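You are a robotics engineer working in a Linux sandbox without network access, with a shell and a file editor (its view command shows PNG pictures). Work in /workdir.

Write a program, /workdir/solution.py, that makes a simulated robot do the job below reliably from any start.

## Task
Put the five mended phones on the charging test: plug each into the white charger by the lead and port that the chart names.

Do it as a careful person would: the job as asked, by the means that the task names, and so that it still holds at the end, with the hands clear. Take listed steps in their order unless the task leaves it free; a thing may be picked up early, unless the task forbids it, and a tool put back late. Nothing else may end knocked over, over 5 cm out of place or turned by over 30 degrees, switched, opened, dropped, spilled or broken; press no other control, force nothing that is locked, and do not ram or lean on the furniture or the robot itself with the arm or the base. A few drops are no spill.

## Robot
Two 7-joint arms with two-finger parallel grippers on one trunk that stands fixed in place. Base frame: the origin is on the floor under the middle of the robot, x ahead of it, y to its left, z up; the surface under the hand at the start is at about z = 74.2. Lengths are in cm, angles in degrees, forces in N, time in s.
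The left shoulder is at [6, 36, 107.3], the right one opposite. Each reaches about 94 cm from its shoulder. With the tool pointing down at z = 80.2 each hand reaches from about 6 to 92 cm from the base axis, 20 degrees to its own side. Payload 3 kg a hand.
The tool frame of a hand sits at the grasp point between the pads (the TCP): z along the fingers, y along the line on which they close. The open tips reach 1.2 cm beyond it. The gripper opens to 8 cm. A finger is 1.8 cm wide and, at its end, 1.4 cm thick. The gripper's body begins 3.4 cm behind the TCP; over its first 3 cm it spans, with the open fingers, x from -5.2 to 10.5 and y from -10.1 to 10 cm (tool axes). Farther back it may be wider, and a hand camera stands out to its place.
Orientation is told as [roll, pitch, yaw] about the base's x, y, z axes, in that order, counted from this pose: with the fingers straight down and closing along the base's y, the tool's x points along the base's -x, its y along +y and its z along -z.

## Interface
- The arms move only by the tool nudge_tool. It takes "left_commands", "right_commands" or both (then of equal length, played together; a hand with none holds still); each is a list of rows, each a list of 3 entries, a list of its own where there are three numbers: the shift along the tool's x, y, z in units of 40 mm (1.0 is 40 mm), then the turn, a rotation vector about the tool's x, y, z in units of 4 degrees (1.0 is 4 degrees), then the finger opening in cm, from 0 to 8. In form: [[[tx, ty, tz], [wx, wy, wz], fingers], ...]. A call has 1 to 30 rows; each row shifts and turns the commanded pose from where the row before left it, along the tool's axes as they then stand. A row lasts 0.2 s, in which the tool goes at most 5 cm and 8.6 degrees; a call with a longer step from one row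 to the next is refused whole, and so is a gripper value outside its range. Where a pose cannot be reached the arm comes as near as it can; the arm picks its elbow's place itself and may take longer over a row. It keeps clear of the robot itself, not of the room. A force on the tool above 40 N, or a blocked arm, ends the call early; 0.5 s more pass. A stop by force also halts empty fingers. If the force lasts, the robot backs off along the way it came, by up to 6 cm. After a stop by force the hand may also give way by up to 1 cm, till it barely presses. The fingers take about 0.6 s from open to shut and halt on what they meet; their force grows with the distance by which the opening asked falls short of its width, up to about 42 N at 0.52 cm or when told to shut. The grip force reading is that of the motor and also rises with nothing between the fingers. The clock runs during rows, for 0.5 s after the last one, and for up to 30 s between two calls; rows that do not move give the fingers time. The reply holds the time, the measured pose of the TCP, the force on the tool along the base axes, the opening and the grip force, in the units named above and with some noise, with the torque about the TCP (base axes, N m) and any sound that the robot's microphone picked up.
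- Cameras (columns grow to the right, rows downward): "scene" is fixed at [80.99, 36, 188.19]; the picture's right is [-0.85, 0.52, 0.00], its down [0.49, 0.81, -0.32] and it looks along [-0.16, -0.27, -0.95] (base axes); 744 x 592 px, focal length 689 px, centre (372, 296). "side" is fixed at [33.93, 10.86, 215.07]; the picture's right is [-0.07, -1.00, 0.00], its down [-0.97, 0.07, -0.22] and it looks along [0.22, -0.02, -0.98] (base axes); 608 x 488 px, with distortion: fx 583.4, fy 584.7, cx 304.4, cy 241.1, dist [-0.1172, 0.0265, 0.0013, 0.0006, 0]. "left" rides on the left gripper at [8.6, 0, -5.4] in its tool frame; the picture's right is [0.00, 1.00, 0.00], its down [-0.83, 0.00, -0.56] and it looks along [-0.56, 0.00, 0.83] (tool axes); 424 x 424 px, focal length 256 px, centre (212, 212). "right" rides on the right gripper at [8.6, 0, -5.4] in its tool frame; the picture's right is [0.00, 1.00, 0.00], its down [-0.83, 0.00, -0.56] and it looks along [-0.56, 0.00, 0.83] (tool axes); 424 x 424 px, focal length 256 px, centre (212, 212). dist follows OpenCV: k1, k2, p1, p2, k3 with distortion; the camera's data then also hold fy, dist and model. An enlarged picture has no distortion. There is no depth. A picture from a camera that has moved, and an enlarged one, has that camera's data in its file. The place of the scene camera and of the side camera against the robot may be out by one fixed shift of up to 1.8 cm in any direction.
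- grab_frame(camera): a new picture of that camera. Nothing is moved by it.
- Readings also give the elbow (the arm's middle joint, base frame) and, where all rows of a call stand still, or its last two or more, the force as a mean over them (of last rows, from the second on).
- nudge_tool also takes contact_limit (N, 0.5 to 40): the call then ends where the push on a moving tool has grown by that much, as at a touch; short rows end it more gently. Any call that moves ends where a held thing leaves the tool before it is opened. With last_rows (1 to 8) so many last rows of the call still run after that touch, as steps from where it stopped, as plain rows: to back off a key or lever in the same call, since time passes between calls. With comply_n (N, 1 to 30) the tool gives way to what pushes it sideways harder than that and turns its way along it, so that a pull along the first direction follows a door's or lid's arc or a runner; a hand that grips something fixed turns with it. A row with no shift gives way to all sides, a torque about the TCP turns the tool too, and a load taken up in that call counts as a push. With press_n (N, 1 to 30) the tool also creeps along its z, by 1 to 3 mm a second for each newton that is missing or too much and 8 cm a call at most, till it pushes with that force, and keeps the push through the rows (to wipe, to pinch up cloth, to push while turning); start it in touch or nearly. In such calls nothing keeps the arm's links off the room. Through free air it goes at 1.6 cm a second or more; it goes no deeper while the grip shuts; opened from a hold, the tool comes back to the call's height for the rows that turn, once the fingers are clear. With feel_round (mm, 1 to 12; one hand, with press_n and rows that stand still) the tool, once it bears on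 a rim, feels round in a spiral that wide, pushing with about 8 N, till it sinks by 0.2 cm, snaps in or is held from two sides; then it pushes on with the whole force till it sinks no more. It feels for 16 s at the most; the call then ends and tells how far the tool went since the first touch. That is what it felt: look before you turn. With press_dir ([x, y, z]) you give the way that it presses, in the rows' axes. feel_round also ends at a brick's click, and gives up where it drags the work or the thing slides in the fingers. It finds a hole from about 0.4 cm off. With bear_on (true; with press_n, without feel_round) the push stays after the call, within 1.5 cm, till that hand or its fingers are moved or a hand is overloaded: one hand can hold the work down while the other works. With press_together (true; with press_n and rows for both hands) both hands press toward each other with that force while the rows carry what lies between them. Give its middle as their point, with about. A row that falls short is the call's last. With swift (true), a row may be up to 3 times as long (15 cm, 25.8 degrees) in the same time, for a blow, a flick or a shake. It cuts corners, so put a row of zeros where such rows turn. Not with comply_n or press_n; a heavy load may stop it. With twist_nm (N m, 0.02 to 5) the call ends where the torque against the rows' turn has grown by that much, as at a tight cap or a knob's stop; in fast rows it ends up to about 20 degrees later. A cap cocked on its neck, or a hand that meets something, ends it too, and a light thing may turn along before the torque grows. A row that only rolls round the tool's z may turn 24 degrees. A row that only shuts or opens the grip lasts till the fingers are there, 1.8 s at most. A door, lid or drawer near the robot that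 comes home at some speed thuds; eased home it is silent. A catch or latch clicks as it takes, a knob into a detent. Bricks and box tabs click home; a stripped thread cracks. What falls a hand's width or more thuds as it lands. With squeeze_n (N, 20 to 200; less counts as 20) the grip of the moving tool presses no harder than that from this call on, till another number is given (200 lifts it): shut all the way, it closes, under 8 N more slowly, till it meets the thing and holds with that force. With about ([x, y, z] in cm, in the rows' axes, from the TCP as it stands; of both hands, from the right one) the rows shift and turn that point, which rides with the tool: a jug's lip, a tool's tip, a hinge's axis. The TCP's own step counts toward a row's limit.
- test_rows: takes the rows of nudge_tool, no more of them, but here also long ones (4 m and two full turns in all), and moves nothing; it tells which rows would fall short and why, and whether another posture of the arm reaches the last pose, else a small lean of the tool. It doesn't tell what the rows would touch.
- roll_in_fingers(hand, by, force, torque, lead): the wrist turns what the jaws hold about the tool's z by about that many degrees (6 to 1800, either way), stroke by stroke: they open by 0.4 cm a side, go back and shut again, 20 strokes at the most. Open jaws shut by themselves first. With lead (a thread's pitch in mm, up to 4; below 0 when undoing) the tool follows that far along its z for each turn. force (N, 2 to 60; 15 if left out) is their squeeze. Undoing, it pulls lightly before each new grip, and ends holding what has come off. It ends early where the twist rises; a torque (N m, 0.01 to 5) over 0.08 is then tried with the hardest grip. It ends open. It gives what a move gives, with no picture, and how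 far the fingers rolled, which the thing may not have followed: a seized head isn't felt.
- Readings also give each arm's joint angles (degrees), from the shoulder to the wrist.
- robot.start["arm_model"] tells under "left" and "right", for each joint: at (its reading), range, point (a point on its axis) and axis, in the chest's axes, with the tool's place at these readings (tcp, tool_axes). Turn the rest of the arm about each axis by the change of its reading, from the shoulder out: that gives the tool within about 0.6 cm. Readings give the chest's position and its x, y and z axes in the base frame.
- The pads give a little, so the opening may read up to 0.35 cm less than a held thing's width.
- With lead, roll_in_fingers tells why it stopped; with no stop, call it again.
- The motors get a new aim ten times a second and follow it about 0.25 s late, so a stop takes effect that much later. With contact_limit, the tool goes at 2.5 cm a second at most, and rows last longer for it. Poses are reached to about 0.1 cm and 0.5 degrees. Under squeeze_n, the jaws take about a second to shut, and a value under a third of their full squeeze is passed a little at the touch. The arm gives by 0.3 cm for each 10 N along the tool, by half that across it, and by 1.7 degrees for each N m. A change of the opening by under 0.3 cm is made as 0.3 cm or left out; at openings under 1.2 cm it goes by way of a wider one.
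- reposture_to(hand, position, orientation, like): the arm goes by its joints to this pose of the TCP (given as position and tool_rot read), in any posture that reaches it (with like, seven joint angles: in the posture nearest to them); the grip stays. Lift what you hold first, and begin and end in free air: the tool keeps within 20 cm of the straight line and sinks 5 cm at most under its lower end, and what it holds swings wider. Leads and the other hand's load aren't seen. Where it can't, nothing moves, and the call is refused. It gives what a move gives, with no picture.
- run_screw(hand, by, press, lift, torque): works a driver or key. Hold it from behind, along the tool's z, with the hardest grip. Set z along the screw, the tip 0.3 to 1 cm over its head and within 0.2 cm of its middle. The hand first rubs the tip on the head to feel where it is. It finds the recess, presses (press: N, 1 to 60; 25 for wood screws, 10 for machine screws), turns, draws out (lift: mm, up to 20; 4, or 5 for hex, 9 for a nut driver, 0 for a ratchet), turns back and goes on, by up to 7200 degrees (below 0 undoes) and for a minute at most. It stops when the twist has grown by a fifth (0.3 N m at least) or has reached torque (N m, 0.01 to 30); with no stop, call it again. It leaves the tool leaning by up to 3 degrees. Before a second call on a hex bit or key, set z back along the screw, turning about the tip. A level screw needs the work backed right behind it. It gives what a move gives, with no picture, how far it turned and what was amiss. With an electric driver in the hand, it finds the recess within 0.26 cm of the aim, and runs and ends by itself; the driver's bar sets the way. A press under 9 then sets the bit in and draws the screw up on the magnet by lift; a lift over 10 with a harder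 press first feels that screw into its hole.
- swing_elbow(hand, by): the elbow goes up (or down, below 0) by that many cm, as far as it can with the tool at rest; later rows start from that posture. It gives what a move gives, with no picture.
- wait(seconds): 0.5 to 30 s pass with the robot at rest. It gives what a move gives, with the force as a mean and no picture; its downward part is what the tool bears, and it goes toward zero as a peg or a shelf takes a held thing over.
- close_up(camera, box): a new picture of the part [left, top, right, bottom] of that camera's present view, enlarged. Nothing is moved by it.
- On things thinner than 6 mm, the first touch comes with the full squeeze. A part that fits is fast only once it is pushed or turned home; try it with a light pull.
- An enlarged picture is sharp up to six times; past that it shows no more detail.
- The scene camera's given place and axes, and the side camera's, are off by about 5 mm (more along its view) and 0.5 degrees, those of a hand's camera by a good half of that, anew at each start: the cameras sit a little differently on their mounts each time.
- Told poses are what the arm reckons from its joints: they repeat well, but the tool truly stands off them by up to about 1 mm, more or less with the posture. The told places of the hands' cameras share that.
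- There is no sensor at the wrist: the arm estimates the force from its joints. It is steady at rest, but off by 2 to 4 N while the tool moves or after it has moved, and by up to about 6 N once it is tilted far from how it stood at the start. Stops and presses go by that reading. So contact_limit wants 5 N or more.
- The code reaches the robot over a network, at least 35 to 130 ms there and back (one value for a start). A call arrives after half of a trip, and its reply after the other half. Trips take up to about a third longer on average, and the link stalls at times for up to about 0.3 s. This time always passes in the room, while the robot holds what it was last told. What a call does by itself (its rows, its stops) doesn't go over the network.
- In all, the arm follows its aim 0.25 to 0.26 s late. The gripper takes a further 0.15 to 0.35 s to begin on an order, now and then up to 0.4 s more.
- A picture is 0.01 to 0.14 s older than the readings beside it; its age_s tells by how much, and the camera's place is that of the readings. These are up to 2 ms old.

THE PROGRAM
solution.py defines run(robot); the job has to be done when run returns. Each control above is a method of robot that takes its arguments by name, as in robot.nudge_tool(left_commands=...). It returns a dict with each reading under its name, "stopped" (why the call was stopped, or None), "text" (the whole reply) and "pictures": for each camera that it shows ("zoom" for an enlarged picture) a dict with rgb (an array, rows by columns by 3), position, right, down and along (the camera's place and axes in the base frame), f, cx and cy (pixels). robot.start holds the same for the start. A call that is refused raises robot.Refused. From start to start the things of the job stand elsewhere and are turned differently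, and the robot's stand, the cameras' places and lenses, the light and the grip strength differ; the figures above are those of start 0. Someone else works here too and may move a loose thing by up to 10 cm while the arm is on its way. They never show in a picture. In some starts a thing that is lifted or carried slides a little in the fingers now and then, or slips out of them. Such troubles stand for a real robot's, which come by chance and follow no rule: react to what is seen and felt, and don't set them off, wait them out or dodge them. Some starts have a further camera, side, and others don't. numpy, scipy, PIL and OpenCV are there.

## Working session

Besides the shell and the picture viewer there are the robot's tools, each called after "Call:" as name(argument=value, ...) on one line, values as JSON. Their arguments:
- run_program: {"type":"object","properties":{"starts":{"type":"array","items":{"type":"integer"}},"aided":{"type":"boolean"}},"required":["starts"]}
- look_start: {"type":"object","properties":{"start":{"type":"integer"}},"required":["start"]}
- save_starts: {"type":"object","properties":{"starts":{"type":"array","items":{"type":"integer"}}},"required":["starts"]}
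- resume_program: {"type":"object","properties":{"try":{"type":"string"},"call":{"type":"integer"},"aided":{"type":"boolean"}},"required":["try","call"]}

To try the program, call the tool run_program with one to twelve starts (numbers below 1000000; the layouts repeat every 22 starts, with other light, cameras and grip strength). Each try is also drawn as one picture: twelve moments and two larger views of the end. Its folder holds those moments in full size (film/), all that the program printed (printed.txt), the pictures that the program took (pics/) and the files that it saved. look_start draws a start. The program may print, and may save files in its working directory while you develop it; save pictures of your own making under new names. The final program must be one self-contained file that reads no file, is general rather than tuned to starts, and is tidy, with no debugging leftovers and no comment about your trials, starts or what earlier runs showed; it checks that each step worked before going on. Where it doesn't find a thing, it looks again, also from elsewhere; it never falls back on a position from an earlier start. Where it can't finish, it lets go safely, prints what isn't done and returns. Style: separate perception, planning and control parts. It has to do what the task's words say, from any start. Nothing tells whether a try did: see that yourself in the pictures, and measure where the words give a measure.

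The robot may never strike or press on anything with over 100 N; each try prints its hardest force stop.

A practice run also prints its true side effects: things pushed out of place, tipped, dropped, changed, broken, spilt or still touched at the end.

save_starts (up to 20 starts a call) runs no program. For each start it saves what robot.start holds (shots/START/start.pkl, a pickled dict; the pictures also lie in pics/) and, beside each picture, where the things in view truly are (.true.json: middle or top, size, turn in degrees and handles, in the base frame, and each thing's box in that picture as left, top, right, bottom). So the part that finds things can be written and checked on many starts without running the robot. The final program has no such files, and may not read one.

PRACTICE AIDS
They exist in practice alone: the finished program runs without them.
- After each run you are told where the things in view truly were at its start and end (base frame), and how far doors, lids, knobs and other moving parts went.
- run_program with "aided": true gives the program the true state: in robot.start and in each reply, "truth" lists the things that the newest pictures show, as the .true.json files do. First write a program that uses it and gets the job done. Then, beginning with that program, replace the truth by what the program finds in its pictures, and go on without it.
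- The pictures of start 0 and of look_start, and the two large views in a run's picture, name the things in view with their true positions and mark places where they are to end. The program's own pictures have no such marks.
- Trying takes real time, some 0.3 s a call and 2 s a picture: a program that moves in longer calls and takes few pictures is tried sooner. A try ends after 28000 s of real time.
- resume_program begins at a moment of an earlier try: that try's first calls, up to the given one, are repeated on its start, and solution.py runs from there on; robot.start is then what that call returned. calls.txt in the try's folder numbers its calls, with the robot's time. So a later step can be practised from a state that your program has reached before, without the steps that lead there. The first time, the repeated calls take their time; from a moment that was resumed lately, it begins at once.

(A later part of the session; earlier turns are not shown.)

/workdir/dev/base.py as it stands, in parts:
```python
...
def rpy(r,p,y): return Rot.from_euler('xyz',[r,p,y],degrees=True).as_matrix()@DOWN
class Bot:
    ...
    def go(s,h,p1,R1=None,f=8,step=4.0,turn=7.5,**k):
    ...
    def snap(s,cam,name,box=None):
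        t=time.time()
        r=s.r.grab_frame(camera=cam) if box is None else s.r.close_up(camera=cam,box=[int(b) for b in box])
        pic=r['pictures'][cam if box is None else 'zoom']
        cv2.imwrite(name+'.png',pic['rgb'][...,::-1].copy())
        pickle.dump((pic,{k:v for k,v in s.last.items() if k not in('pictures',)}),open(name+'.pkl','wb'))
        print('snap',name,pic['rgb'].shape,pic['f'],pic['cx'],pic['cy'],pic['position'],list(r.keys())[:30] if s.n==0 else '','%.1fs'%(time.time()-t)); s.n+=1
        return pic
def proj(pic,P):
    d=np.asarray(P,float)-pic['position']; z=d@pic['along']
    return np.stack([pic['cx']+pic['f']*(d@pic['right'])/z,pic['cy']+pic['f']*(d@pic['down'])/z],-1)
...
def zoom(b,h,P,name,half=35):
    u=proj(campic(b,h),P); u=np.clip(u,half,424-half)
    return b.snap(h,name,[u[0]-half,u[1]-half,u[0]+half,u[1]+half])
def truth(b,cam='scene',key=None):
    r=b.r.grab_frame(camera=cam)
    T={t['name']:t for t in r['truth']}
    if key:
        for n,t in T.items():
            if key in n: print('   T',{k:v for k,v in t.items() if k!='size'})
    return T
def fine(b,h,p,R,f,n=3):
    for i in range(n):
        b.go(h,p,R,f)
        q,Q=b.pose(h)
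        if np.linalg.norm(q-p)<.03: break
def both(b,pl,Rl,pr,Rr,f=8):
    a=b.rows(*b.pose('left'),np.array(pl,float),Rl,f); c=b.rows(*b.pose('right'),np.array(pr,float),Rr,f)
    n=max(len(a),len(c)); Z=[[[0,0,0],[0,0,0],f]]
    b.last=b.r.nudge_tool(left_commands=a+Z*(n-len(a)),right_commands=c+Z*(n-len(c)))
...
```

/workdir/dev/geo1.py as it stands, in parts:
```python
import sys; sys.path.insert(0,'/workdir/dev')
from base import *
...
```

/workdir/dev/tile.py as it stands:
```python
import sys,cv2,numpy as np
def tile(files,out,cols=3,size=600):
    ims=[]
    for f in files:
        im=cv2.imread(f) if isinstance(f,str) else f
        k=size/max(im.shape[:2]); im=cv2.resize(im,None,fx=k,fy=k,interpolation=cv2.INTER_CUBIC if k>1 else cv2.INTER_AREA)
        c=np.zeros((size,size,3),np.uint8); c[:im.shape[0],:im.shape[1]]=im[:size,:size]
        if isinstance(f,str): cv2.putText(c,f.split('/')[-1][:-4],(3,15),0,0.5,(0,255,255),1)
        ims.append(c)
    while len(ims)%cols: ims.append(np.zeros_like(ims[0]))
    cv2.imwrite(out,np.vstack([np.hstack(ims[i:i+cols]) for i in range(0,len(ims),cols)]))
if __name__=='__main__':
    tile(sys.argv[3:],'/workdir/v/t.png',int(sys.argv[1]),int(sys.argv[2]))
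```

Call:
run_program(starts=[11,12,13,14,15,16,17,18,19,20,21], aided=true)

```text
start 11: the program ran to its end; ended at 4 s after 18 calls; force stops 0; side effects: none; picture: runs/008_start11/film.png
truly, at the start (base frame, cm): green lead middle [64.7, 26.8, 74.4]; large green plug middle [63.2, 16.4, 74.6], turned -176.0 degrees; oval green plug middle [67.5, 16.7, 74.5], turned -176.0 degrees; red lead middle [50.8, 20.3, 74.2]; large red plug middle [47.6, 10.3, 74.4], turned 175.0 degrees; small red plug middle [52.0, 10.0, 74.3], turned 175.0 degrees; yellow lead middle [62.3, -0.7, 74.4]; large yellow plug middle [60.1, 9.6, 74.6], turned 0.0 degrees; oval yellow plug middle [64.5, 9.5, 74.5], turned 0.0 degrees; white lead middle [54.2, -21.8, 74.3]; large white plug middle [54.2, -11.4, 74.6], turned -12.0 degrees; small white plug middle [58.5, -12.4, 74.5], turned -12.0 degrees; blue lead middle [77.3, -28.0, 74.4]; large blue plug middle [70.3, -20.2, 74.6], turned 30.0 degrees; oval blue plug middle [74.1, -18.1, 74.5], turned 30.0 degrees; mended phone middle [82.5, -16.2, 80.0], turned -90.0 degrees
truly, at the end (base frame, cm): green lead middle [64.7, 26.8, 74.4]; large green plug middle [63.2, 16.4, 74.6], turned -176.0 degrees; oval green plug middle [67.5, 16.7, 74.5], turned -176.0 degrees; red lead middle [50.8, 20.3, 74.2]; large red plug middle [47.6, 10.3, 74.4], turned 175.0 degrees; small red plug middle [52.0, 10.0, 74.3], turned 175.0 degrees; yellow lead middle [62.3, -0.7, 74.4]; large yellow plug middle [60.1, 9.6, 74.6], turned 0.0 degrees; oval yellow plug middle [64.5, 9.5, 74.5], turned 0.0 degrees; white lead middle [54.2, -21.8, 74.3]; large white plug middle [54.2, -11.4, 74.6], turned -12.0 degrees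; small white plug middle [58.5, -12.4, 74.5], turned -12.0 degrees; blue lead middle [77.3, -28.0, 74.4]; large blue plug middle [70.3, -20.2, 74.6], turned 30.0 degrees; oval blue plug middle [74.1, -18.1, 74.5], turned 30.0 degrees; mended phone middle [82.5, -16.2, 80.0], turned -90.0 degrees

start 12: the program ran to its end; ended at 5 s after 18 calls; force stops 0; side effects: none; picture: runs/008_start12/film.png
truly, at the start (base frame, cm): green lead middle [68.6, 28.9, 74.4]; large green plug middle [67.8, 18.5, 74.6], turned -172.0 degrees; oval green plug middle [72.2, 19.1, 74.5], turned -172.0 degrees; red lead middle [43.3, 12.2, 74.2]; large red plug middle [41.6, 1.8, 74.4], turned -177.0 degrees; small red plug middle [46.0, 2.1, 74.3], turned -177.0 degrees; yellow lead middle [57.4, 2.9, 74.4]; large yellow plug middle [58.0, 13.4, 74.6], turned -16.0 degrees; oval yellow plug middle [62.3, 12.1, 74.5], turned -16.0 degrees; white lead middle [60.1, -30.3, 74.4]; large white plug middle [53.7, -22.1, 74.6], turned 26.0 degrees; small white plug middle [57.7, -20.2, 74.5], turned 26.0 degrees; blue lead middle [67.9, -27.9, 74.4]; large blue plug middle [64.2, -18.1, 74.6], turned 8.0 degrees; oval blue plug middle [68.6, -17.5, 74.5], turned 8.0 degrees; mended phone middle [77.5, -16.2, 80.0], turned -90.0 degrees
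truly, at the end (base frame, cm): green lead middle [68.6, 28.9, 74.4]; large green plug middle [67.8, 18.5, 74.6], turned -172.0 degrees; oval green plug middle [72.2, 19.1, 74.5], turned -172.0 degrees; red lead middle [43.3, 12.2, 74.2]; large red plug middle [41.6, 1.8, 74.4], turned -177.0 degrees; small red plug middle [46.0, 2.1, 74.3], turned -177.0 degrees; yellow lead middle [57.4, 2.9, 74.4]; large yellow plug middle [58.0, 13.4, 74.6], turned -16.0 degrees; oval yellow plug middle [62.3, 12.1, 74.5], turned -16.0 degrees; white lead middle [60.1, -30.3, 74.4]; large white plug middle [53.7, -22.1, 74.6], turned 26.0 degrees; small white plug middle [57.7, -20.2, 74.5], turned 26.0 degrees; blue lead middle [67.9, -27.9, 74.4]; large blue plug middle [64.2, -18.1, 74.6], turned 8.0 degrees; oval blue plug middle [68.6, -17.5, 74.5], turned 8.0 degrees; mended phone middle [77.5, -16.2, 80.0], turned -90.0 degrees

start 13: the program ran to its end; ended at 5 s after 18 calls; force stops 0; side effects: none; picture: runs/008_start13/film.png
truly, at the start (base frame, cm): green lead middle [70.3, 23.6, 74.4]; large green plug middle [65.3, 14.4, 74.6], turned 164.0 degrees; oval green plug middle [69.6, 13.2, 74.5], turned 164.0 degrees; red lead middle [57.6, 22.9, 74.4]; large red plug middle [52.1, 14.0, 74.4], turned 161.0 degrees; small red plug middle [56.3, 12.6, 74.5], turned 161.0 degrees; yellow lead middle [59.9, -15.6, 74.4]; large yellow plug middle [54.2, -6.6, 74.6], turned 11.0 degrees; oval yellow plug middle [58.5, -5.8, 74.5], turned 11.0 degrees; white lead middle [53.6, -22.2, 74.3]; large white plug middle [51.2, -12.0, 74.4], turned 1.0 degrees; small white plug middle [55.5, -12.0, 74.5], turned 2.0 degrees; blue lead middle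 [74.4, -27.6, 74.4]; large blue plug middle [67.7, -19.5, 74.6], turned 27.0 degrees; oval blue plug middle [71.7, -17.5, 74.5], turned 27.0 degrees; mended phone middle [82.5, 14.2, 80.0], turned -90.0 degrees
truly, at the end (base frame, cm): green lead middle [70.3, 23.6, 74.4]; large green plug middle [65.3, 14.4, 74.6], turned 164.0 degrees; oval green plug middle [69.6, 13.2, 74.5], turned 164.0 degrees; red lead middle [57.6, 22.9, 74.4]; large red plug middle [52.1, 14.0, 74.4], turned 161.0 degrees; small red plug middle [56.3, 12.6, 74.5], turned 161.0 degrees; yellow lead middle [59.9, -15.6, 74.4]; large yellow plug middle [54.2, -6.6, 74.6], turned 11.0 degrees; oval yellow plug middle [58.5, -5.8, 74.5], turned 11.0 degrees; white lead middle [53.6, -22.2, 74.3]; large white plug middle [51.2, -12.0, 74.4], turned 1.0 degrees; small white plug middle [55.5, -12.0, 74.5], turned 2.0 degrees; blue lead middle [74.4, -27.6, 74.4]; large blue plug middle [67.7, -19.5, 74.6], turned 27.0 degrees; oval blue plug middle [71.7, -17.5, 74.5], turned 27.0 degrees; mended phone middle [82.5, -16.2, 80.0], turned -90.0 degrees

start 14: the program ran to its end; ended at 4 s after 18 calls; force stops 0; side effects: none; picture: runs/008_start14/film.png
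truly, at the start (base frame, cm): green lead middle [58.9, 34.0, 74.4]; large green plug middle [58.3, 23.5, 74.6], turned -171.0 degrees; oval green plug middle [62.6, 24.2, 74.5], turned -171.0 degrees; red lead middle [41.1, 15.4, 74.2]; large red plug middle [41.4, 4.9, 74.4], turned -166.0 degrees; small red plug middle [45.7, 6.0, 74.3], turned -166.0 degrees; yellow lead middle [61.9, 6.9, 74.4]; large yellow plug middle [56.3, 15.3, 74.6], turned 30.0 degrees; oval yellow plug middle [60.2, 17.5, 74.5], turned 30.0 degrees; white lead middle [60.0, -27.7, 74.5]; large white plug middle [54.3, -18.6, 74.6], turned 20.0 degrees; small white plug middle [58.8, -17.8, 74.5], turned 21.0 degrees; blue lead middle [65.7, -24.5, 74.5]; large blue plug middle [65.1, -14.5, 74.6], turned -9.0 degrees; oval blue plug middle [69.1, -14.4, 74.5], turned -8.0 degrees; mended phone middle [77.5, 19.2, 80.0], turned -90.0 degrees
truly, at the end (base frame, cm): green lead middle [58.9, 34.0, 74.4]; large green plug middle [58.3, 23.5, 74.6], turned -171.0 degrees; oval green plug middle [62.6, 24.2, 74.5], turned -171.0 degrees; red lead middle [41.1, 15.4, 74.2]; large red plug middle [41.4, 4.9, 74.4], turned -166.0 degrees; small red plug middle [45.7, 6.0, 74.3], turned -166.0 degrees; yellow lead middle [61.9, 6.9, 74.4]; large yellow plug middle [56.3, 15.3, 74.6], turned 30.0 degrees; oval yellow plug middle [60.2, 17.5, 74.5], turned 30.0 degrees; white lead middle [60.0, -27.7, 74.5]; large white plug middle [54.3, -18.6, 74.6], turned 20.0 degrees; small white plug middle [58.8, -17.8, 74.5], turned 21.0 degrees; blue lead middle [65.7, -24.5, 74.5]; large blue plug middle [65.1, -14.5, 74.6], turned -9.0 degrees; oval blue plug middle [69.1, -14.4, 74.5], turned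 -8.0 degrees; mended phone middle [77.5, 19.2, 80.0], turned -90.0 degrees

start 15: the program ran to its end; ended at 5 s after 18 calls; force stops 0; side effects: none; picture: runs/008_start15/film.png
truly, at the start (base frame, cm): green lead middle [75.0, 29.5, 74.4]; large green plug middle [70.7, 19.9, 74.6], turned 168.0 degrees; oval green plug middle [75.1, 19.0, 74.5], turned 168.0 degrees; red lead middle [65.8, 28.5, 74.4]; large red plug middle [62.4, 18.6, 74.6], turned 173.0 degrees; small red plug middle [66.8, 18.2, 74.5], turned 173.0 degrees; yellow lead middle [67.1, -9.5, 74.4]; large yellow plug middle [67.6, 0.9, 74.6], turned -15.0 degrees; oval yellow plug middle [71.9, -0.2, 74.5], turned -15.0 degrees; white lead middle [56.4, -24.4, 74.3]; large white plug middle [56.9, -14.0, 74.4], turned -15.0 degrees; small white plug middle [61.1, -15.2, 74.5], turned -15.0 degrees; blue lead middle [74.2, -30.8, 74.4]; large blue plug middle [76.1, -20.5, 74.6], turned -23.0 degrees; oval blue plug middle [80.2, -22.2, 74.5], turned -23.0 degrees; main board middle [67.5, -44.3, 75.6], turned -90.0 degrees
truly, at the end (base frame, cm): green lead middle [75.0, 29.5, 74.4]; large green plug middle [70.7, 19.9, 74.6], turned 168.0 degrees; oval green plug middle [75.1, 19.0, 74.5], turned 168.0 degrees; red lead middle [65.8, 28.5, 74.4]; large red plug middle [62.4, 18.6, 74.6], turned 173.0 degrees; small red plug middle [66.8, 18.2, 74.5], turned 173.0 degrees; yellow lead middle [67.1, -9.5, 74.4]; large yellow plug middle [67.6, 0.9, 74.6], turned -15.0 degrees; oval yellow plug middle [71.9, -0.2, 74.5], turned -15.0 degrees; white lead middle [56.4, -24.4, 74.3]; large white plug middle [56.9, -14.0, 74.4], turned -15.0 degrees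; small white plug middle [61.1, -15.2, 74.5], turned -15.0 degrees; blue lead middle [74.2, -30.8, 74.4]; large blue plug middle [76.1, -20.5, 74.6], turned -23.0 degrees; oval blue plug middle [80.2, -22.2, 74.5], turned -23.0 degrees; mended phone middle [87.0, -8.6, 80.1], turned -90.0 degrees

start 16: the program ran to its end; ended at 5 s after 18 calls; force stops 0; side effects: none; picture: runs/008_start16/film.png
truly, at the start (base frame, cm): green lead middle [70.0, 37.2, 74.4]; large green plug middle [64.6, 28.2, 74.6], turned 161.0 degrees; oval green plug middle [68.8, 26.8, 74.5], turned 161.0 degrees; red lead middle [48.4, 34.7, 74.2]; large red plug middle [48.2, 24.2, 74.4], turned -169.0 degrees; small red plug middle [52.5, 25.1, 74.3], turned -169.0 degrees; yellow lead middle [53.4, 15.2, 74.3]; large yellow plug middle [56.7, 25.2, 74.6], turned -30.0 degrees; oval yellow plug middle [60.5, 23.0, 74.5], turned -30.0 degrees; white lead middle [63.9, 0.4, 74.5]; large white plug middle [63.7, 9.8, 74.6], turned 7.0 degrees; small white plug middle [68.1, 10.2, 74.5], turned 7.0 degrees; blue lead middle [62.8, -11.1, 74.4]; large blue plug middle [66.3, -1.2, 74.6], turned -32.0 degrees; oval blue plug middle [70.0, -3.5, 74.5], turned -32.0 degrees; main board middle [62.5, -29.3, 75.6], turned -90.0 degrees
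truly, at the end (base frame, cm): green lead middle [70.0, 37.2, 74.4]; large green plug middle [64.6, 28.2, 74.6], turned 161.0 degrees; oval green plug middle [68.8, 26.8, 74.5], turned 161.0 degrees; red lead middle [48.4, 34.7, 74.2]; large red plug middle [48.2, 24.2, 74.4], turned -169.0 degrees; small red plug middle [52.5, 25.1, 74.3], turned -169.0 degrees; yellow lead middle [53.4, 15.2, 74.3]; large yellow plug middle [56.7, 25.2, 74.6], turned -30.0 degrees; oval yellow plug middle [60.5, 23.0, 74.5], turned -30.0 degrees; white lead middle [63.9, 0.4, 74.5]; large white plug middle [63.7, 9.8, 74.6], turned 7.0 degrees; small white plug middle [68.1, 10.2, 74.5], turned 7.0 degrees; blue lead middle [62.8, -11.1, 74.4]; large blue plug middle [66.3, -1.2, 74.6], turned -32.0 degrees; oval blue plug middle [70.0, -3.5, 74.5], turned -32.0 degrees; mended phone middle [82.2, 21.6, 80.0], turned -90.0 degrees

start 17: the program ran to its end; ended at 6 s after 18 calls; force stops 0; side effects: none; picture: runs/008_start17/film.png
truly, at the start (base frame, cm): green lead middle [66.0, 38.5, 74.5]; large green plug middle [68.4, 28.2, 74.6], turned -154.0 degrees; oval green plug middle [72.3, 30.2, 74.5], turned -154.0 degrees; red lead middle [63.4, 37.7, 74.6]; large red plug middle [57.1, 29.3, 74.4], turned 155.0 degrees; small red plug middle [61.0, 27.6, 74.6], turned 153.0 degrees; yellow lead middle [68.6, 4.4, 74.4]; large yellow plug middle [64.5, 14.1, 74.6], turned 11.0 degrees; oval yellow plug middle [68.9, 14.9, 74.5], turned 11.0 degrees; white lead middle [64.1, -14.5, 74.5]; large white plug middle [63.4, -3.8, 74.6], turned -8.0 degrees; small white plug middle [67.5, -4.9, 74.6], turned -8.0 degrees; blue lead middle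 [66.4, -8.4, 74.5]; large blue plug middle [65.4, 2.1, 74.6], turned -7.0 degrees; oval blue plug middle [69.7, 1.5, 74.6], turned -6.0 degrees; main board middle [67.5, -29.3, 75.6], turned -90.0 degrees
truly, at the end (base frame, cm): green lead middle [66.0, 38.5, 74.5]; large green plug middle [68.4, 28.2, 74.6], turned -154.0 degrees; oval green plug middle [72.3, 30.2, 74.5], turned -154.0 degrees; red lead middle [63.4, 37.7, 74.6]; large red plug middle [57.1, 29.3, 74.4], turned 155.0 degrees; small red plug middle [61.0, 27.6, 74.6], turned 153.0 degrees; yellow lead middle [68.6, 4.4, 74.4]; large yellow plug middle [64.5, 14.1, 74.6], turned 11.0 degrees; oval yellow plug middle [68.9, 14.9, 74.5], turned 11.0 degrees; white lead middle [64.1, -14.5, 74.5]; large white plug middle [63.4, -3.8, 74.6], turned -8.0 degrees; small white plug middle [67.5, -4.9, 74.6], turned -8.0 degrees; blue lead middle [66.4, -8.4, 74.5]; large blue plug middle [65.4, 2.1, 74.6], turned -7.0 degrees; oval blue plug middle [69.7, 1.5, 74.6], turned -6.0 degrees; main board middle [67.5, -29.3, 75.6], turned -90.0 degrees

start 18: the program ran to its end; ended at 6 s after 18 calls; force stops 0; side effects: none; picture: runs/008_start18/film.png
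truly, at the start (base frame, cm): green lead middle [70.5, 31.5, 74.4]; large green plug middle [62.8, 24.3, 74.6], turned 145.0 degrees; oval green plug middle [66.5, 21.8, 74.5], turned 145.0 degrees; red lead middle [46.2, 23.0, 74.2]; large red plug middle [42.3, 13.2, 74.4], turned 171.0 degrees; small red plug middle [46.7, 12.6, 74.3], turned 171.0 degrees; yellow lead middle [53.2, -9.3, 74.4]; large yellow plug middle [55.0, 1.3, 74.6], turned -28.0 degrees; oval yellow plug middle [58.8, -0.8, 74.5], turned -28.0 degrees; white lead middle [46.2, -17.1, 74.2]; large white plug middle [46.1, -6.6, 74.4], turned -12.0 degrees; small white plug middle [50.4, -7.6, 74.5], turned -12.0 degrees; blue lead middle [65.8, -15.4, 74.4]; large blue plug middle [58.9, -7.5, 74.6], turned 29.0 degrees; oval blue plug middle [62.7, -5.4, 74.5], turned 29.0 degrees; mended phone middle [77.5, 19.2, 80.0], turned -90.0 degrees
truly, at the end (base frame, cm): green lead middle [70.5, 31.5, 74.4]; large green plug middle [62.8, 24.3, 74.6], turned 145.0 degrees; oval green plug middle [66.5, 21.8, 74.5], turned 145.0 degrees; red lead middle [46.2, 23.0, 74.2]; large red plug middle [42.3, 13.2, 74.4], turned 171.0 degrees; small red plug middle [46.7, 12.6, 74.3], turned 171.0 degrees; yellow lead middle [53.2, -9.3, 74.4]; large yellow plug middle [55.0, 1.3, 74.6], turned -28.0 degrees; oval yellow plug middle [58.8, -0.8, 74.5], turned -28.0 degrees; white lead middle [46.2, -17.1, 74.2]; large white plug middle [46.1, -6.6, 74.4], turned -12.0 degrees; small white plug middle [50.4, -7.6, 74.5], turned -12.0 degrees; blue lead middle [65.8, -15.4, 74.4]; large blue plug middle [58.9, -7.5, 74.6], turned 29.0 degrees; oval blue plug middle [62.7, -5.4, 74.5], turned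 29.0 degrees; mended phone middle [77.5, 19.2, 80.0], turned -90.0 degrees

start 19: the program ran to its end; ended at 5 s after 18 calls; force stops 0; side effects: none; picture: runs/008_start19/film.png
truly, at the start (base frame, cm): green lead middle [74.2, 28.2, 74.4]; large green plug middle [67.1, 20.5, 74.6], turned 150.0 degrees; oval green plug middle [71.0, 18.3, 74.5], turned 150.0 degrees; red lead middle [62.8, 22.4, 74.4]; large red plug middle [58.4, 12.9, 74.6], turned 168.0 degrees; small red plug middle [62.7, 12.0, 74.5], turned 168.0 degrees; yellow lead middle [60.4, -9.5, 74.4]; large yellow plug middle [60.8, 1.0, 74.6], turned -14.0 degrees; oval yellow plug middle [65.1, -0.1, 74.5], turned -14.0 degrees; white lead middle [58.6, -22.0, 74.4]; large white plug middle [51.4, -14.5, 74.4], turned 32.0 degrees; small white plug middle [54.9, -12.4, 74.5], turned 30.0 degrees; blue lead middle [62.5, -29.7, 74.5]; large blue plug middle [64.2, -19.5, 74.6], turned -21.0 degrees; oval blue plug middle [68.3, -20.8, 74.5], turned -22.0 degrees; mended phone middle [82.5, -16.2, 80.0], turned -90.0 degrees
truly, at the end (base frame, cm): green lead middle [74.2, 28.2, 74.4]; large green plug middle [67.1, 20.5, 74.6], turned 150.0 degrees; oval green plug middle [71.0, 18.3, 74.5], turned 150.0 degrees; red lead middle [62.8, 22.4, 74.4]; large red plug middle [58.4, 12.9, 74.6], turned 168.0 degrees; small red plug middle [62.7, 12.0, 74.5], turned 168.0 degrees; yellow lead middle [60.4, -9.5, 74.4]; large yellow plug middle [60.8, 1.0, 74.6], turned -14.0 degrees; oval yellow plug middle [65.1, -0.1, 74.5], turned -14.0 degrees; white lead middle [58.6, -22.0, 74.4]; large white plug middle [51.4, -14.5, 74.4], turned 32.0 degrees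; small white plug middle [54.9, -12.4, 74.5], turned 30.0 degrees; blue lead middle [62.5, -29.7, 74.5]; large blue plug middle [64.2, -19.5, 74.6], turned -21.0 degrees; oval blue plug middle [68.3, -20.8, 74.5], turned -22.0 degrees; mended phone middle [82.5, -16.2, 80.0], turned -90.0 degrees

start 20: the program ran to its end; ended at 6 s after 18 calls; force stops 0; side effects: none; picture: runs/008_start20/film.png
truly, at the start (base frame, cm): green lead middle [67.2, 35.8, 74.4]; large green plug middle [63.5, 26.0, 74.6], turned 171.0 degrees; oval green plug middle [67.8, 25.4, 74.5], turned 171.0 degrees; red lead middle [42.4, 21.3, 74.2]; large red plug middle [47.1, 12.0, 74.4], turned -141.0 degrees; small red plug middle [50.5, 14.8, 74.3], turned -141.0 degrees; yellow lead middle [61.8, -2.2, 74.4]; large yellow plug middle [54.1, 4.9, 74.6], turned 35.0 degrees; oval yellow plug middle [57.7, 7.4, 74.5], turned 35.0 degrees; white lead middle [48.8, -14.2, 74.2]; large white plug middle [50.5, -3.9, 74.4], turned -22.0 degrees; small white plug middle [54.5, -5.5, 74.6], turned -22.0 degrees; blue lead middle [67.3, -15.2, 74.4]; large blue plug middle [63.8, -5.4, 74.6], turned 5.0 degrees; oval blue plug middle [68.5, -4.7, 74.5], turned 6.0 degrees; main board middle [62.5, -34.3, 75.6], turned -90.0 degrees
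truly, at the end (base frame, cm): green lead middle [67.2, 35.8, 74.4]; large green plug middle [63.5, 26.0, 74.6], turned 171.0 degrees; oval green plug middle [67.8, 25.4, 74.5], turned 171.0 degrees; red lead middle [42.4, 21.3, 74.2]; large red plug middle [47.1, 12.0, 74.4], turned -141.0 degrees; small red plug middle [50.5, 14.8, 74.3], turned -141.0 degrees; yellow lead middle [61.8, -2.2, 74.4]; large yellow plug middle [54.1, 4.9, 74.6], turned 35.0 degrees; oval yellow plug middle [57.7, 7.4, 74.5], turned 35.0 degrees; white lead middle [48.8, -14.2, 74.2]; large white plug middle [50.5, -3.9, 74.4], turned -22.0 degrees; small white plug middle [54.5, -5.5, 74.6], turned -22.0 degrees; blue lead middle [67.3, -15.2, 74.4]; large blue plug middle [63.8, -5.4, 74.6], turned 5.0 degrees; oval blue plug middle [68.5, -4.7, 74.5], turned 6.0 degrees; mended phone middle [82.5, 24.2, 80.0], turned -90.0 degrees

start 21: the program ran to its end; ended at 5 s after 18 calls; force stops 0; side effects: none; picture: runs/008_start21/film.png
truly, at the start (base frame, cm): green lead middle [66.3, 23.9, 74.4]; large green plug middle [62.9, 14.0, 74.6], turned 173.0 degrees; oval green plug middle [67.3, 13.5, 74.5], turned 173.0 degrees; red lead middle [55.9, 12.3, 74.4]; large red plug middle [54.1, 2.0, 74.6], turned -178.0 degrees; small red plug middle [58.5, 2.3, 74.5], turned -178.0 degrees; yellow lead middle [62.6, -15.7, 74.4]; large yellow plug middle [60.3, -5.7, 74.6], turned 2.0 degrees; oval yellow plug middle [64.4, -5.4, 74.5], turned -4.0 degrees; white lead middle [54.2, -13.8, 74.3]; large white plug middle [49.3, -4.6, 74.4], turned 16.0 degrees; small white plug middle [53.4, -3.5, 74.4], turned 17.0 degrees; blue lead middle [72.4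, -30.6, 74.4]; large blue plug middle [70.5, -20.3, 74.6], turned -2.0 degrees; oval blue plug middle [74.9, -20.4, 74.5], turned -2.0 degrees; mended phone middle [82.5, 14.2, 80.0], turned -90.0 degrees
truly, at the end (base frame, cm): green lead middle [66.3, 23.9, 74.4]; large green plug middle [62.9, 14.0, 74.6], turned 173.0 degrees; oval green plug middle [67.3, 13.5, 74.5], turned 173.0 degrees; red lead middle [55.9, 12.3, 74.4]; large red plug middle [54.1, 2.0, 74.6], turned -178.0 degrees; small red plug middle [58.5, 2.3, 74.5], turned -178.0 degrees; yellow lead middle [62.6, -15.7, 74.4]; large yellow plug middle [60.3, -5.7, 74.6], turned 2.0 degrees; oval yellow plug middle [64.4, -5.4, 74.5], turned -4.0 degrees; white lead middle [54.2, -13.8, 74.3]; large white plug middle [49.3, -4.6, 74.4], turned 16.0 degrees; small white plug middle [53.4, -3.5, 74.4], turned 17.0 degrees; blue lead middle [72.4, -30.6, 74.4]; large blue plug middle [70.5, -20.3, 74.6], turned -2.0 degrees; oval blue plug middle [74.9, -20.4, 74.5], turned -2.0 degrees; mended phone middle [82.5, -16.2, 80.0], turned -90.0 degrees
```

```bash
cd /workdir; cat > dev/ortho.py <<'E'
import sys,glob; sys.path.insert(0,'/workdir/dev')
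from base import *
from tile import tile
def LD(s,n): return pickle.load(open(glob.glob(f'/workdir/runs/00[78]_start{s}/{n}.pkl')[0],'rb'))[0]
def ortho(pic,z,x0=33,x1=96,y0=-40,y1=50,k=10):
    X,Y=np.meshgrid(np.arange(x1,x0,-1/k),np.arange(y1,y0,-1/k),indexing='ij')
    u=proj(pic,np.stack([X,Y,np.full_like(X,z)],-1)).astype(np.float32)-.5
    return cv2.remap(pic['rgb'],u[...,0],u[...,1],cv2.INTER_LINEAR)
if __name__=='__main__':
  ims=[]
  for s in range(22):
    a=ortho(LD(s,'L0'),74.5); c=ortho(LD(s,'R0'),74.5); a[:,480:]=c[:,480:]
    a=cv2.resize(a[...,::-1],(640,448),interpolation=cv2.INTER_AREA); cv2.putText(a,str(s),(5,25),0,1,(0,255,255),2); ims.append(a)
  ims+= [ims[0]*0]*2
  for g in range(2):
    cv2.imwrite(f'/workdir/v/o{g}.png',np.vstack([np.hstack(ims[g*12+i:g*12+i+3]) for i in range(0,12,3)]))
E
python3 dev/ortho.py
```

```text
(no output)
```

View /workdir/v/o0.png

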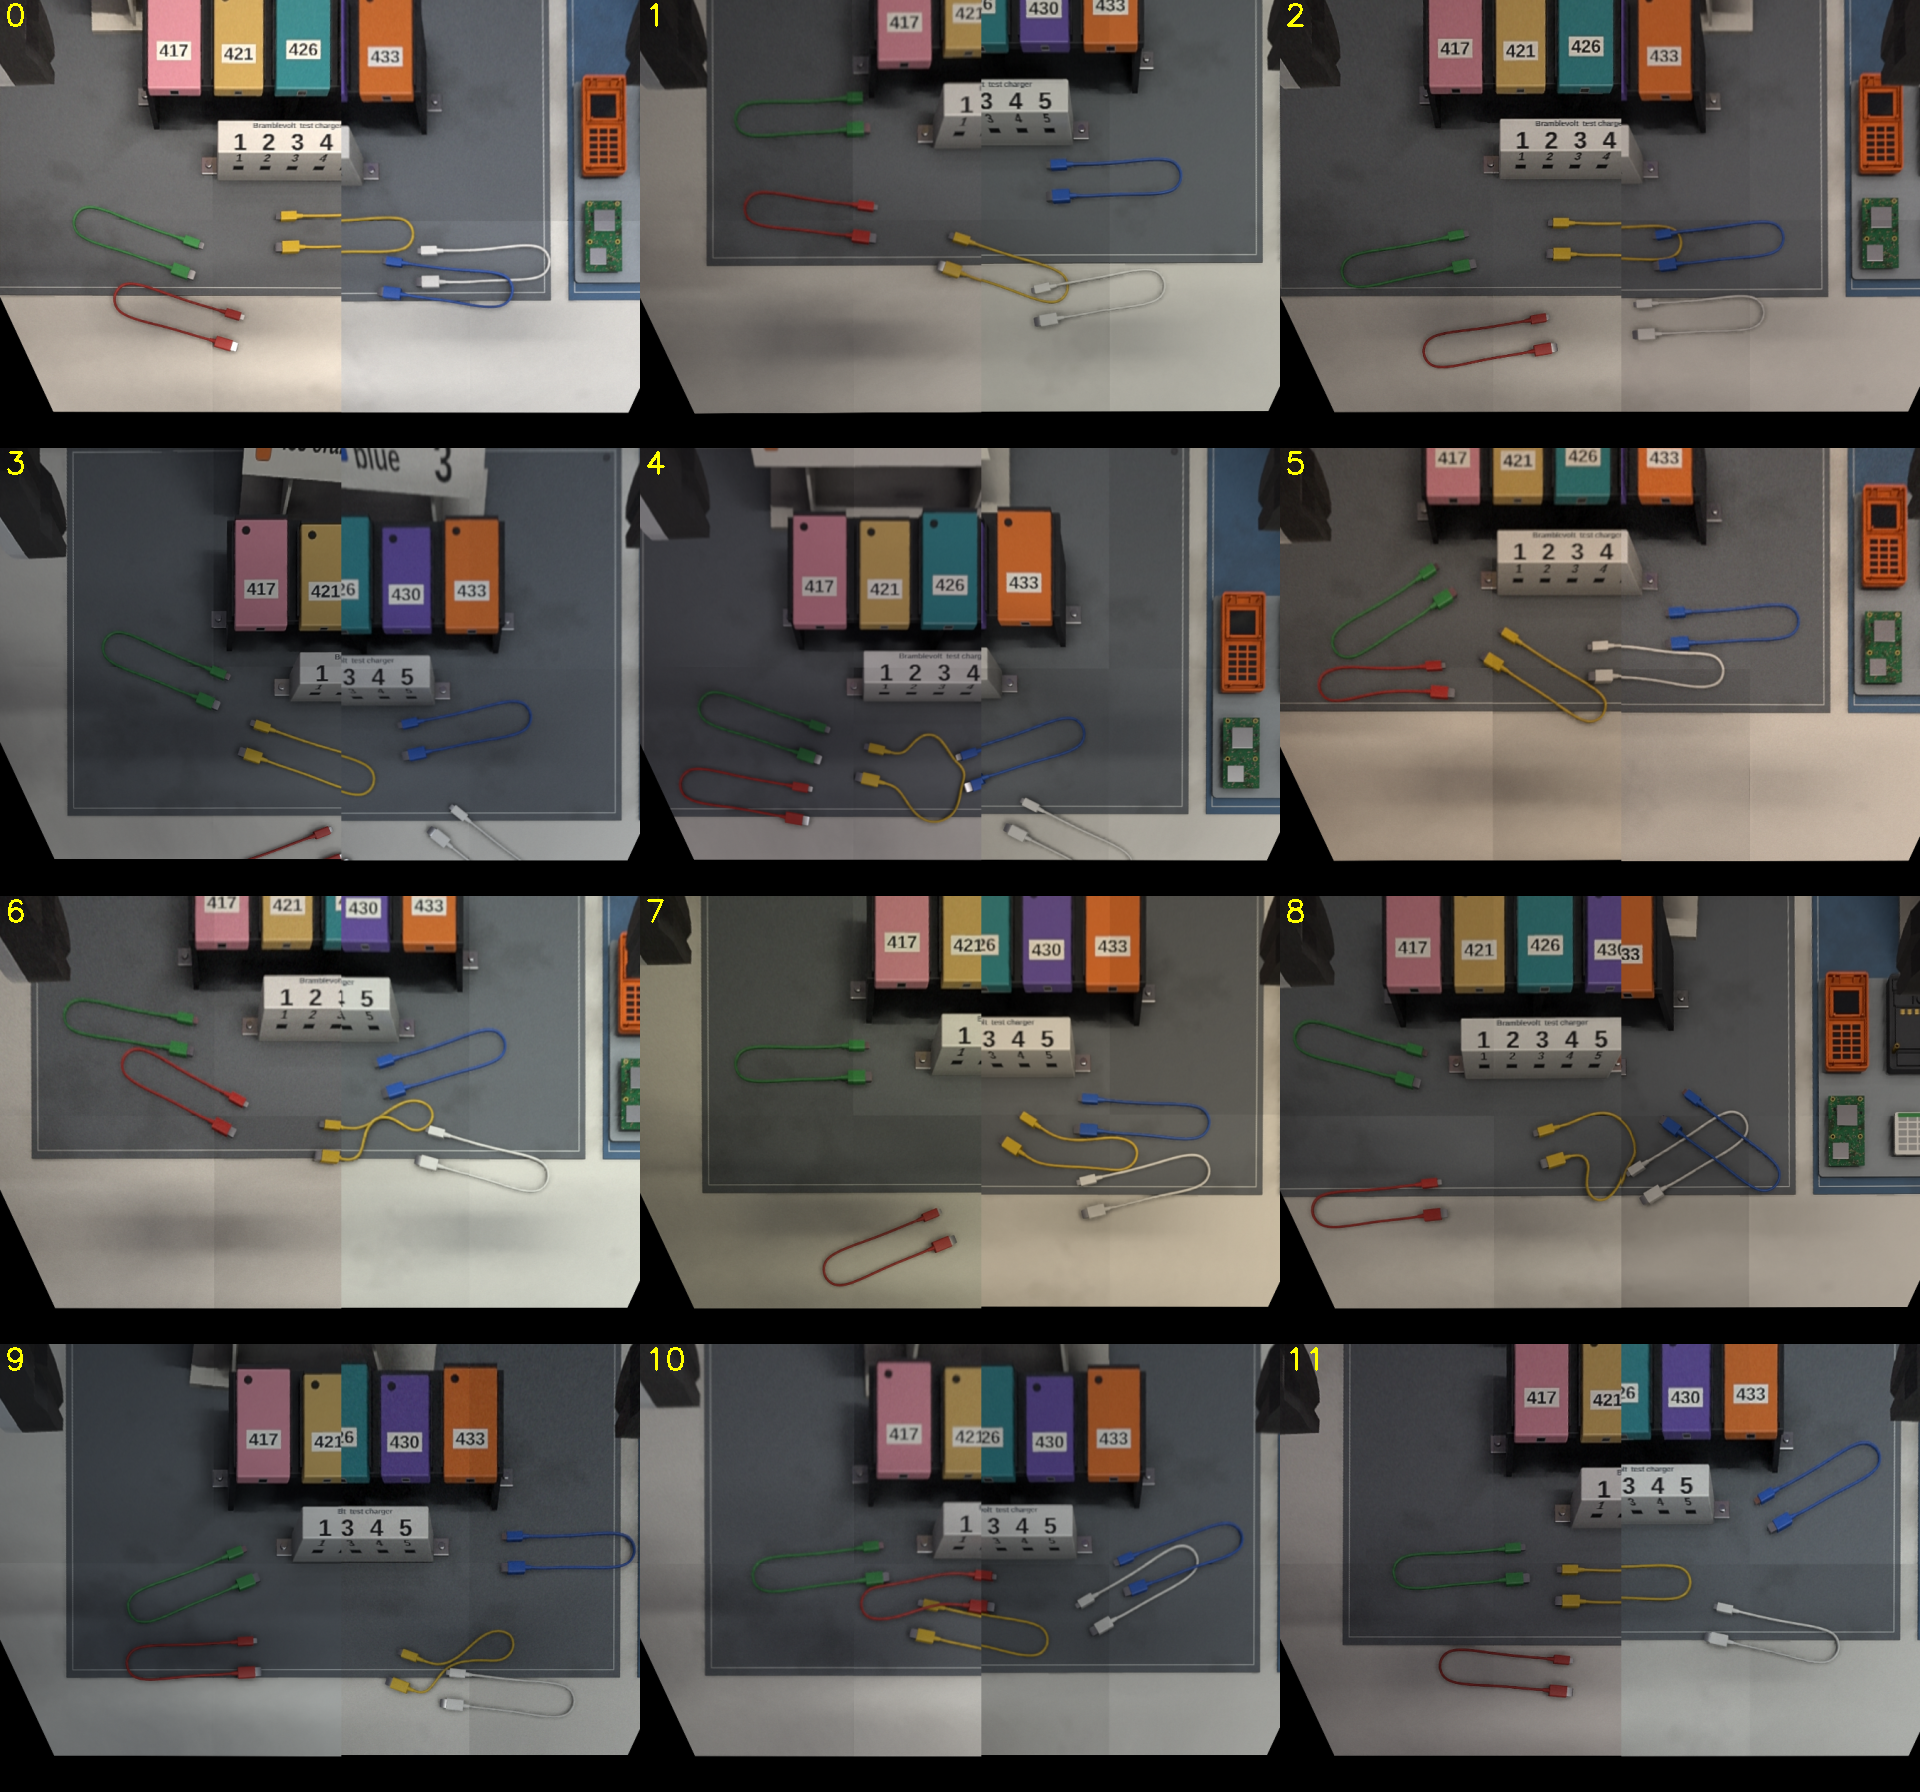

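View /workdir/v/o1.png

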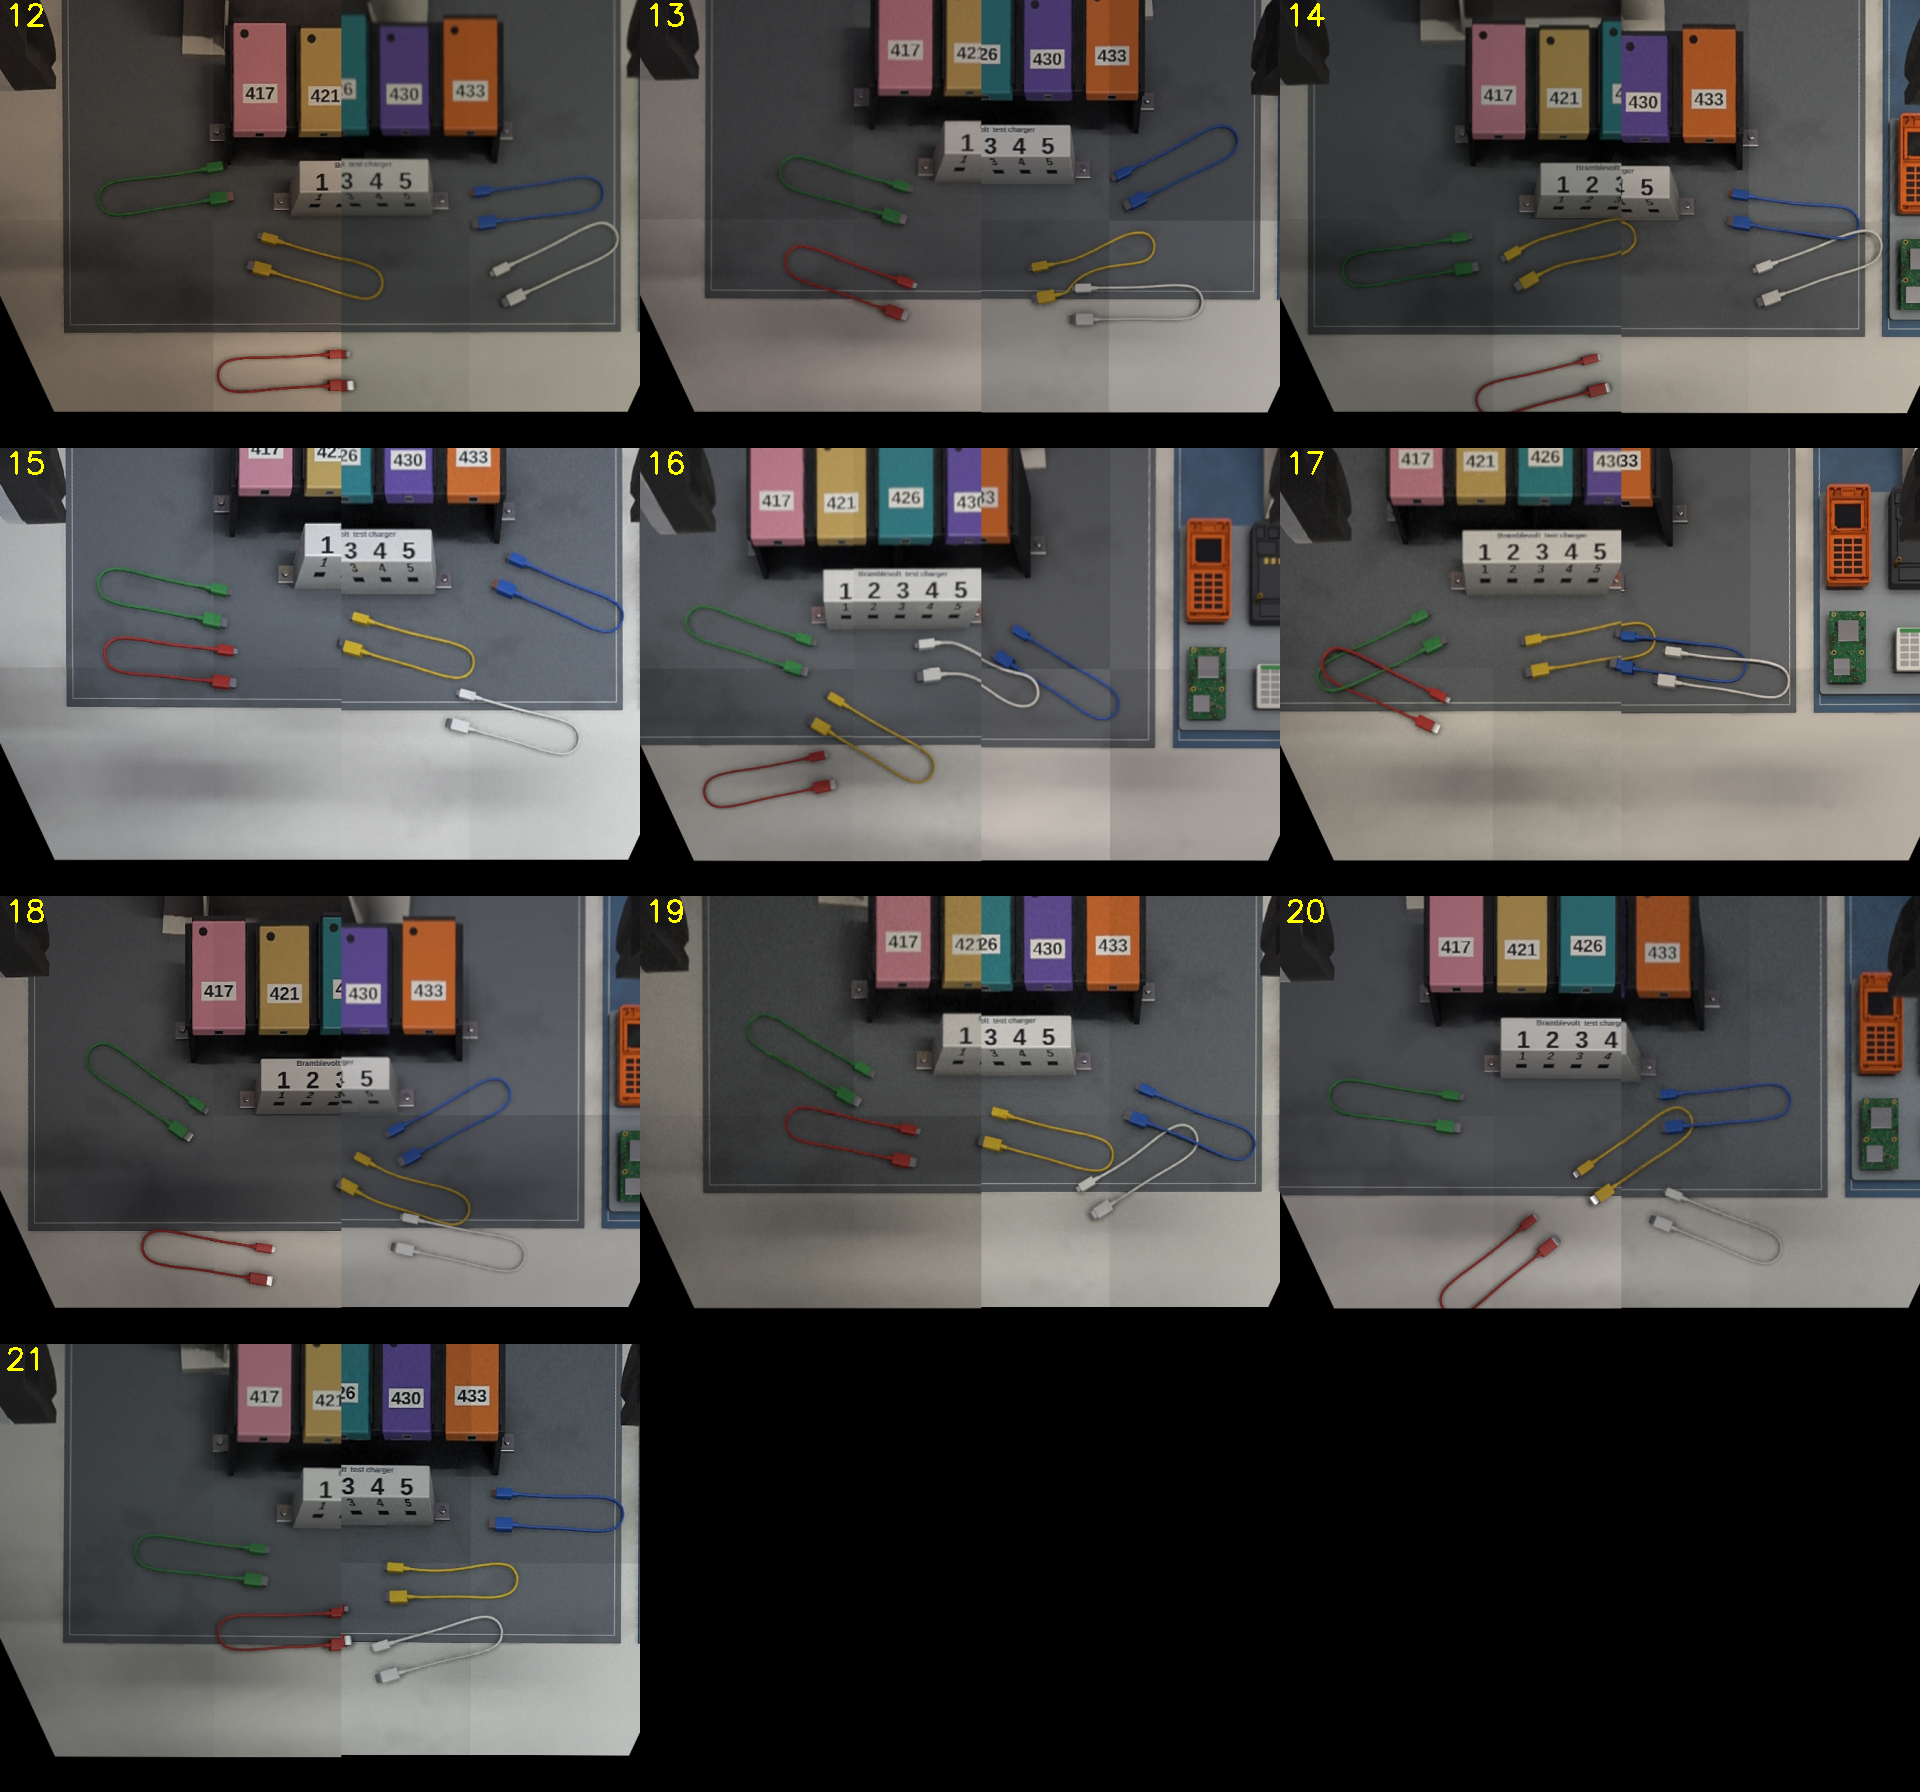

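```bash
cd /workdir
cat >> dev/base.py <<'E'
def grip(b,h,f,n=3,**k):
    b.last=b.r.nudge_tool(**{h+'_commands':[[[0,0,0],[0,0,0],f]]*n},**k); print('grip',b.last[h+'_opening'],b.last[h+'_grip_force'],b.last['stopped'])
def extra(L):
    return [l for l in L['text'].split('\n') if not l.startswith(('left_','right_','t:','chest')) and 'joints allow' not in l]
E
cat dev/base.py > solution.py; cat >> solution.py <<'E'
def run(robot):
    b=Bot(robot); h='left'
    both(b,[36,25,84],rpy(0,25,0),[36,-25,84],rpy(0,25,0),2.4)
    for f in (2.4,5.5):
        both(b,[36,25,84],rpy(0,25,0),[36,-25,84],rpy(0,25,0),f); b.last=robot.wait(seconds=1)
        for c in ('left','right'): b.snap(c,f'f{c}{f}',[212-106,212,212+106,424])
    b.go('right',[45,-40,105],rpy(0,0,0))
    R=rpy(0,-15,92)
    b.go(h,[60.8,8.2,82],R,3.2)
    fine(b,h,[60.8,8.2,75.7],R,3.2)
    b.snap(h,'a1')
    grip(b,h,0); zoom(b,h,[60.8,9.1,74.6],'a2',50)
    for z in (80,84,88,94):
        b.go(h,[60.8,8.2,z],R,0); b.last=robot.wait(seconds=1); truth(b,h,'yellow');  truth(b,'scene','yellow')
    R=rpy(0,-15,0)
    b.go(h,[60,16,88],R,0); b.snap('scene','s0',[200,150,550,500])
    b.go(h,[64,16.1,77.4],R,0); b.snap(h,'a3'); zoom(b,h,[66,16.1,76.3],'a3z',50); truth(b,h,'yellow')
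    fine(b,h,[67.3,16.1,77.4],R,0); b.snap(h,'a4'); zoom(b,h,[68.7,16.1,76.3],'a4z',50); truth(b,h,'yellow')
E
```

```text
(no output)
```

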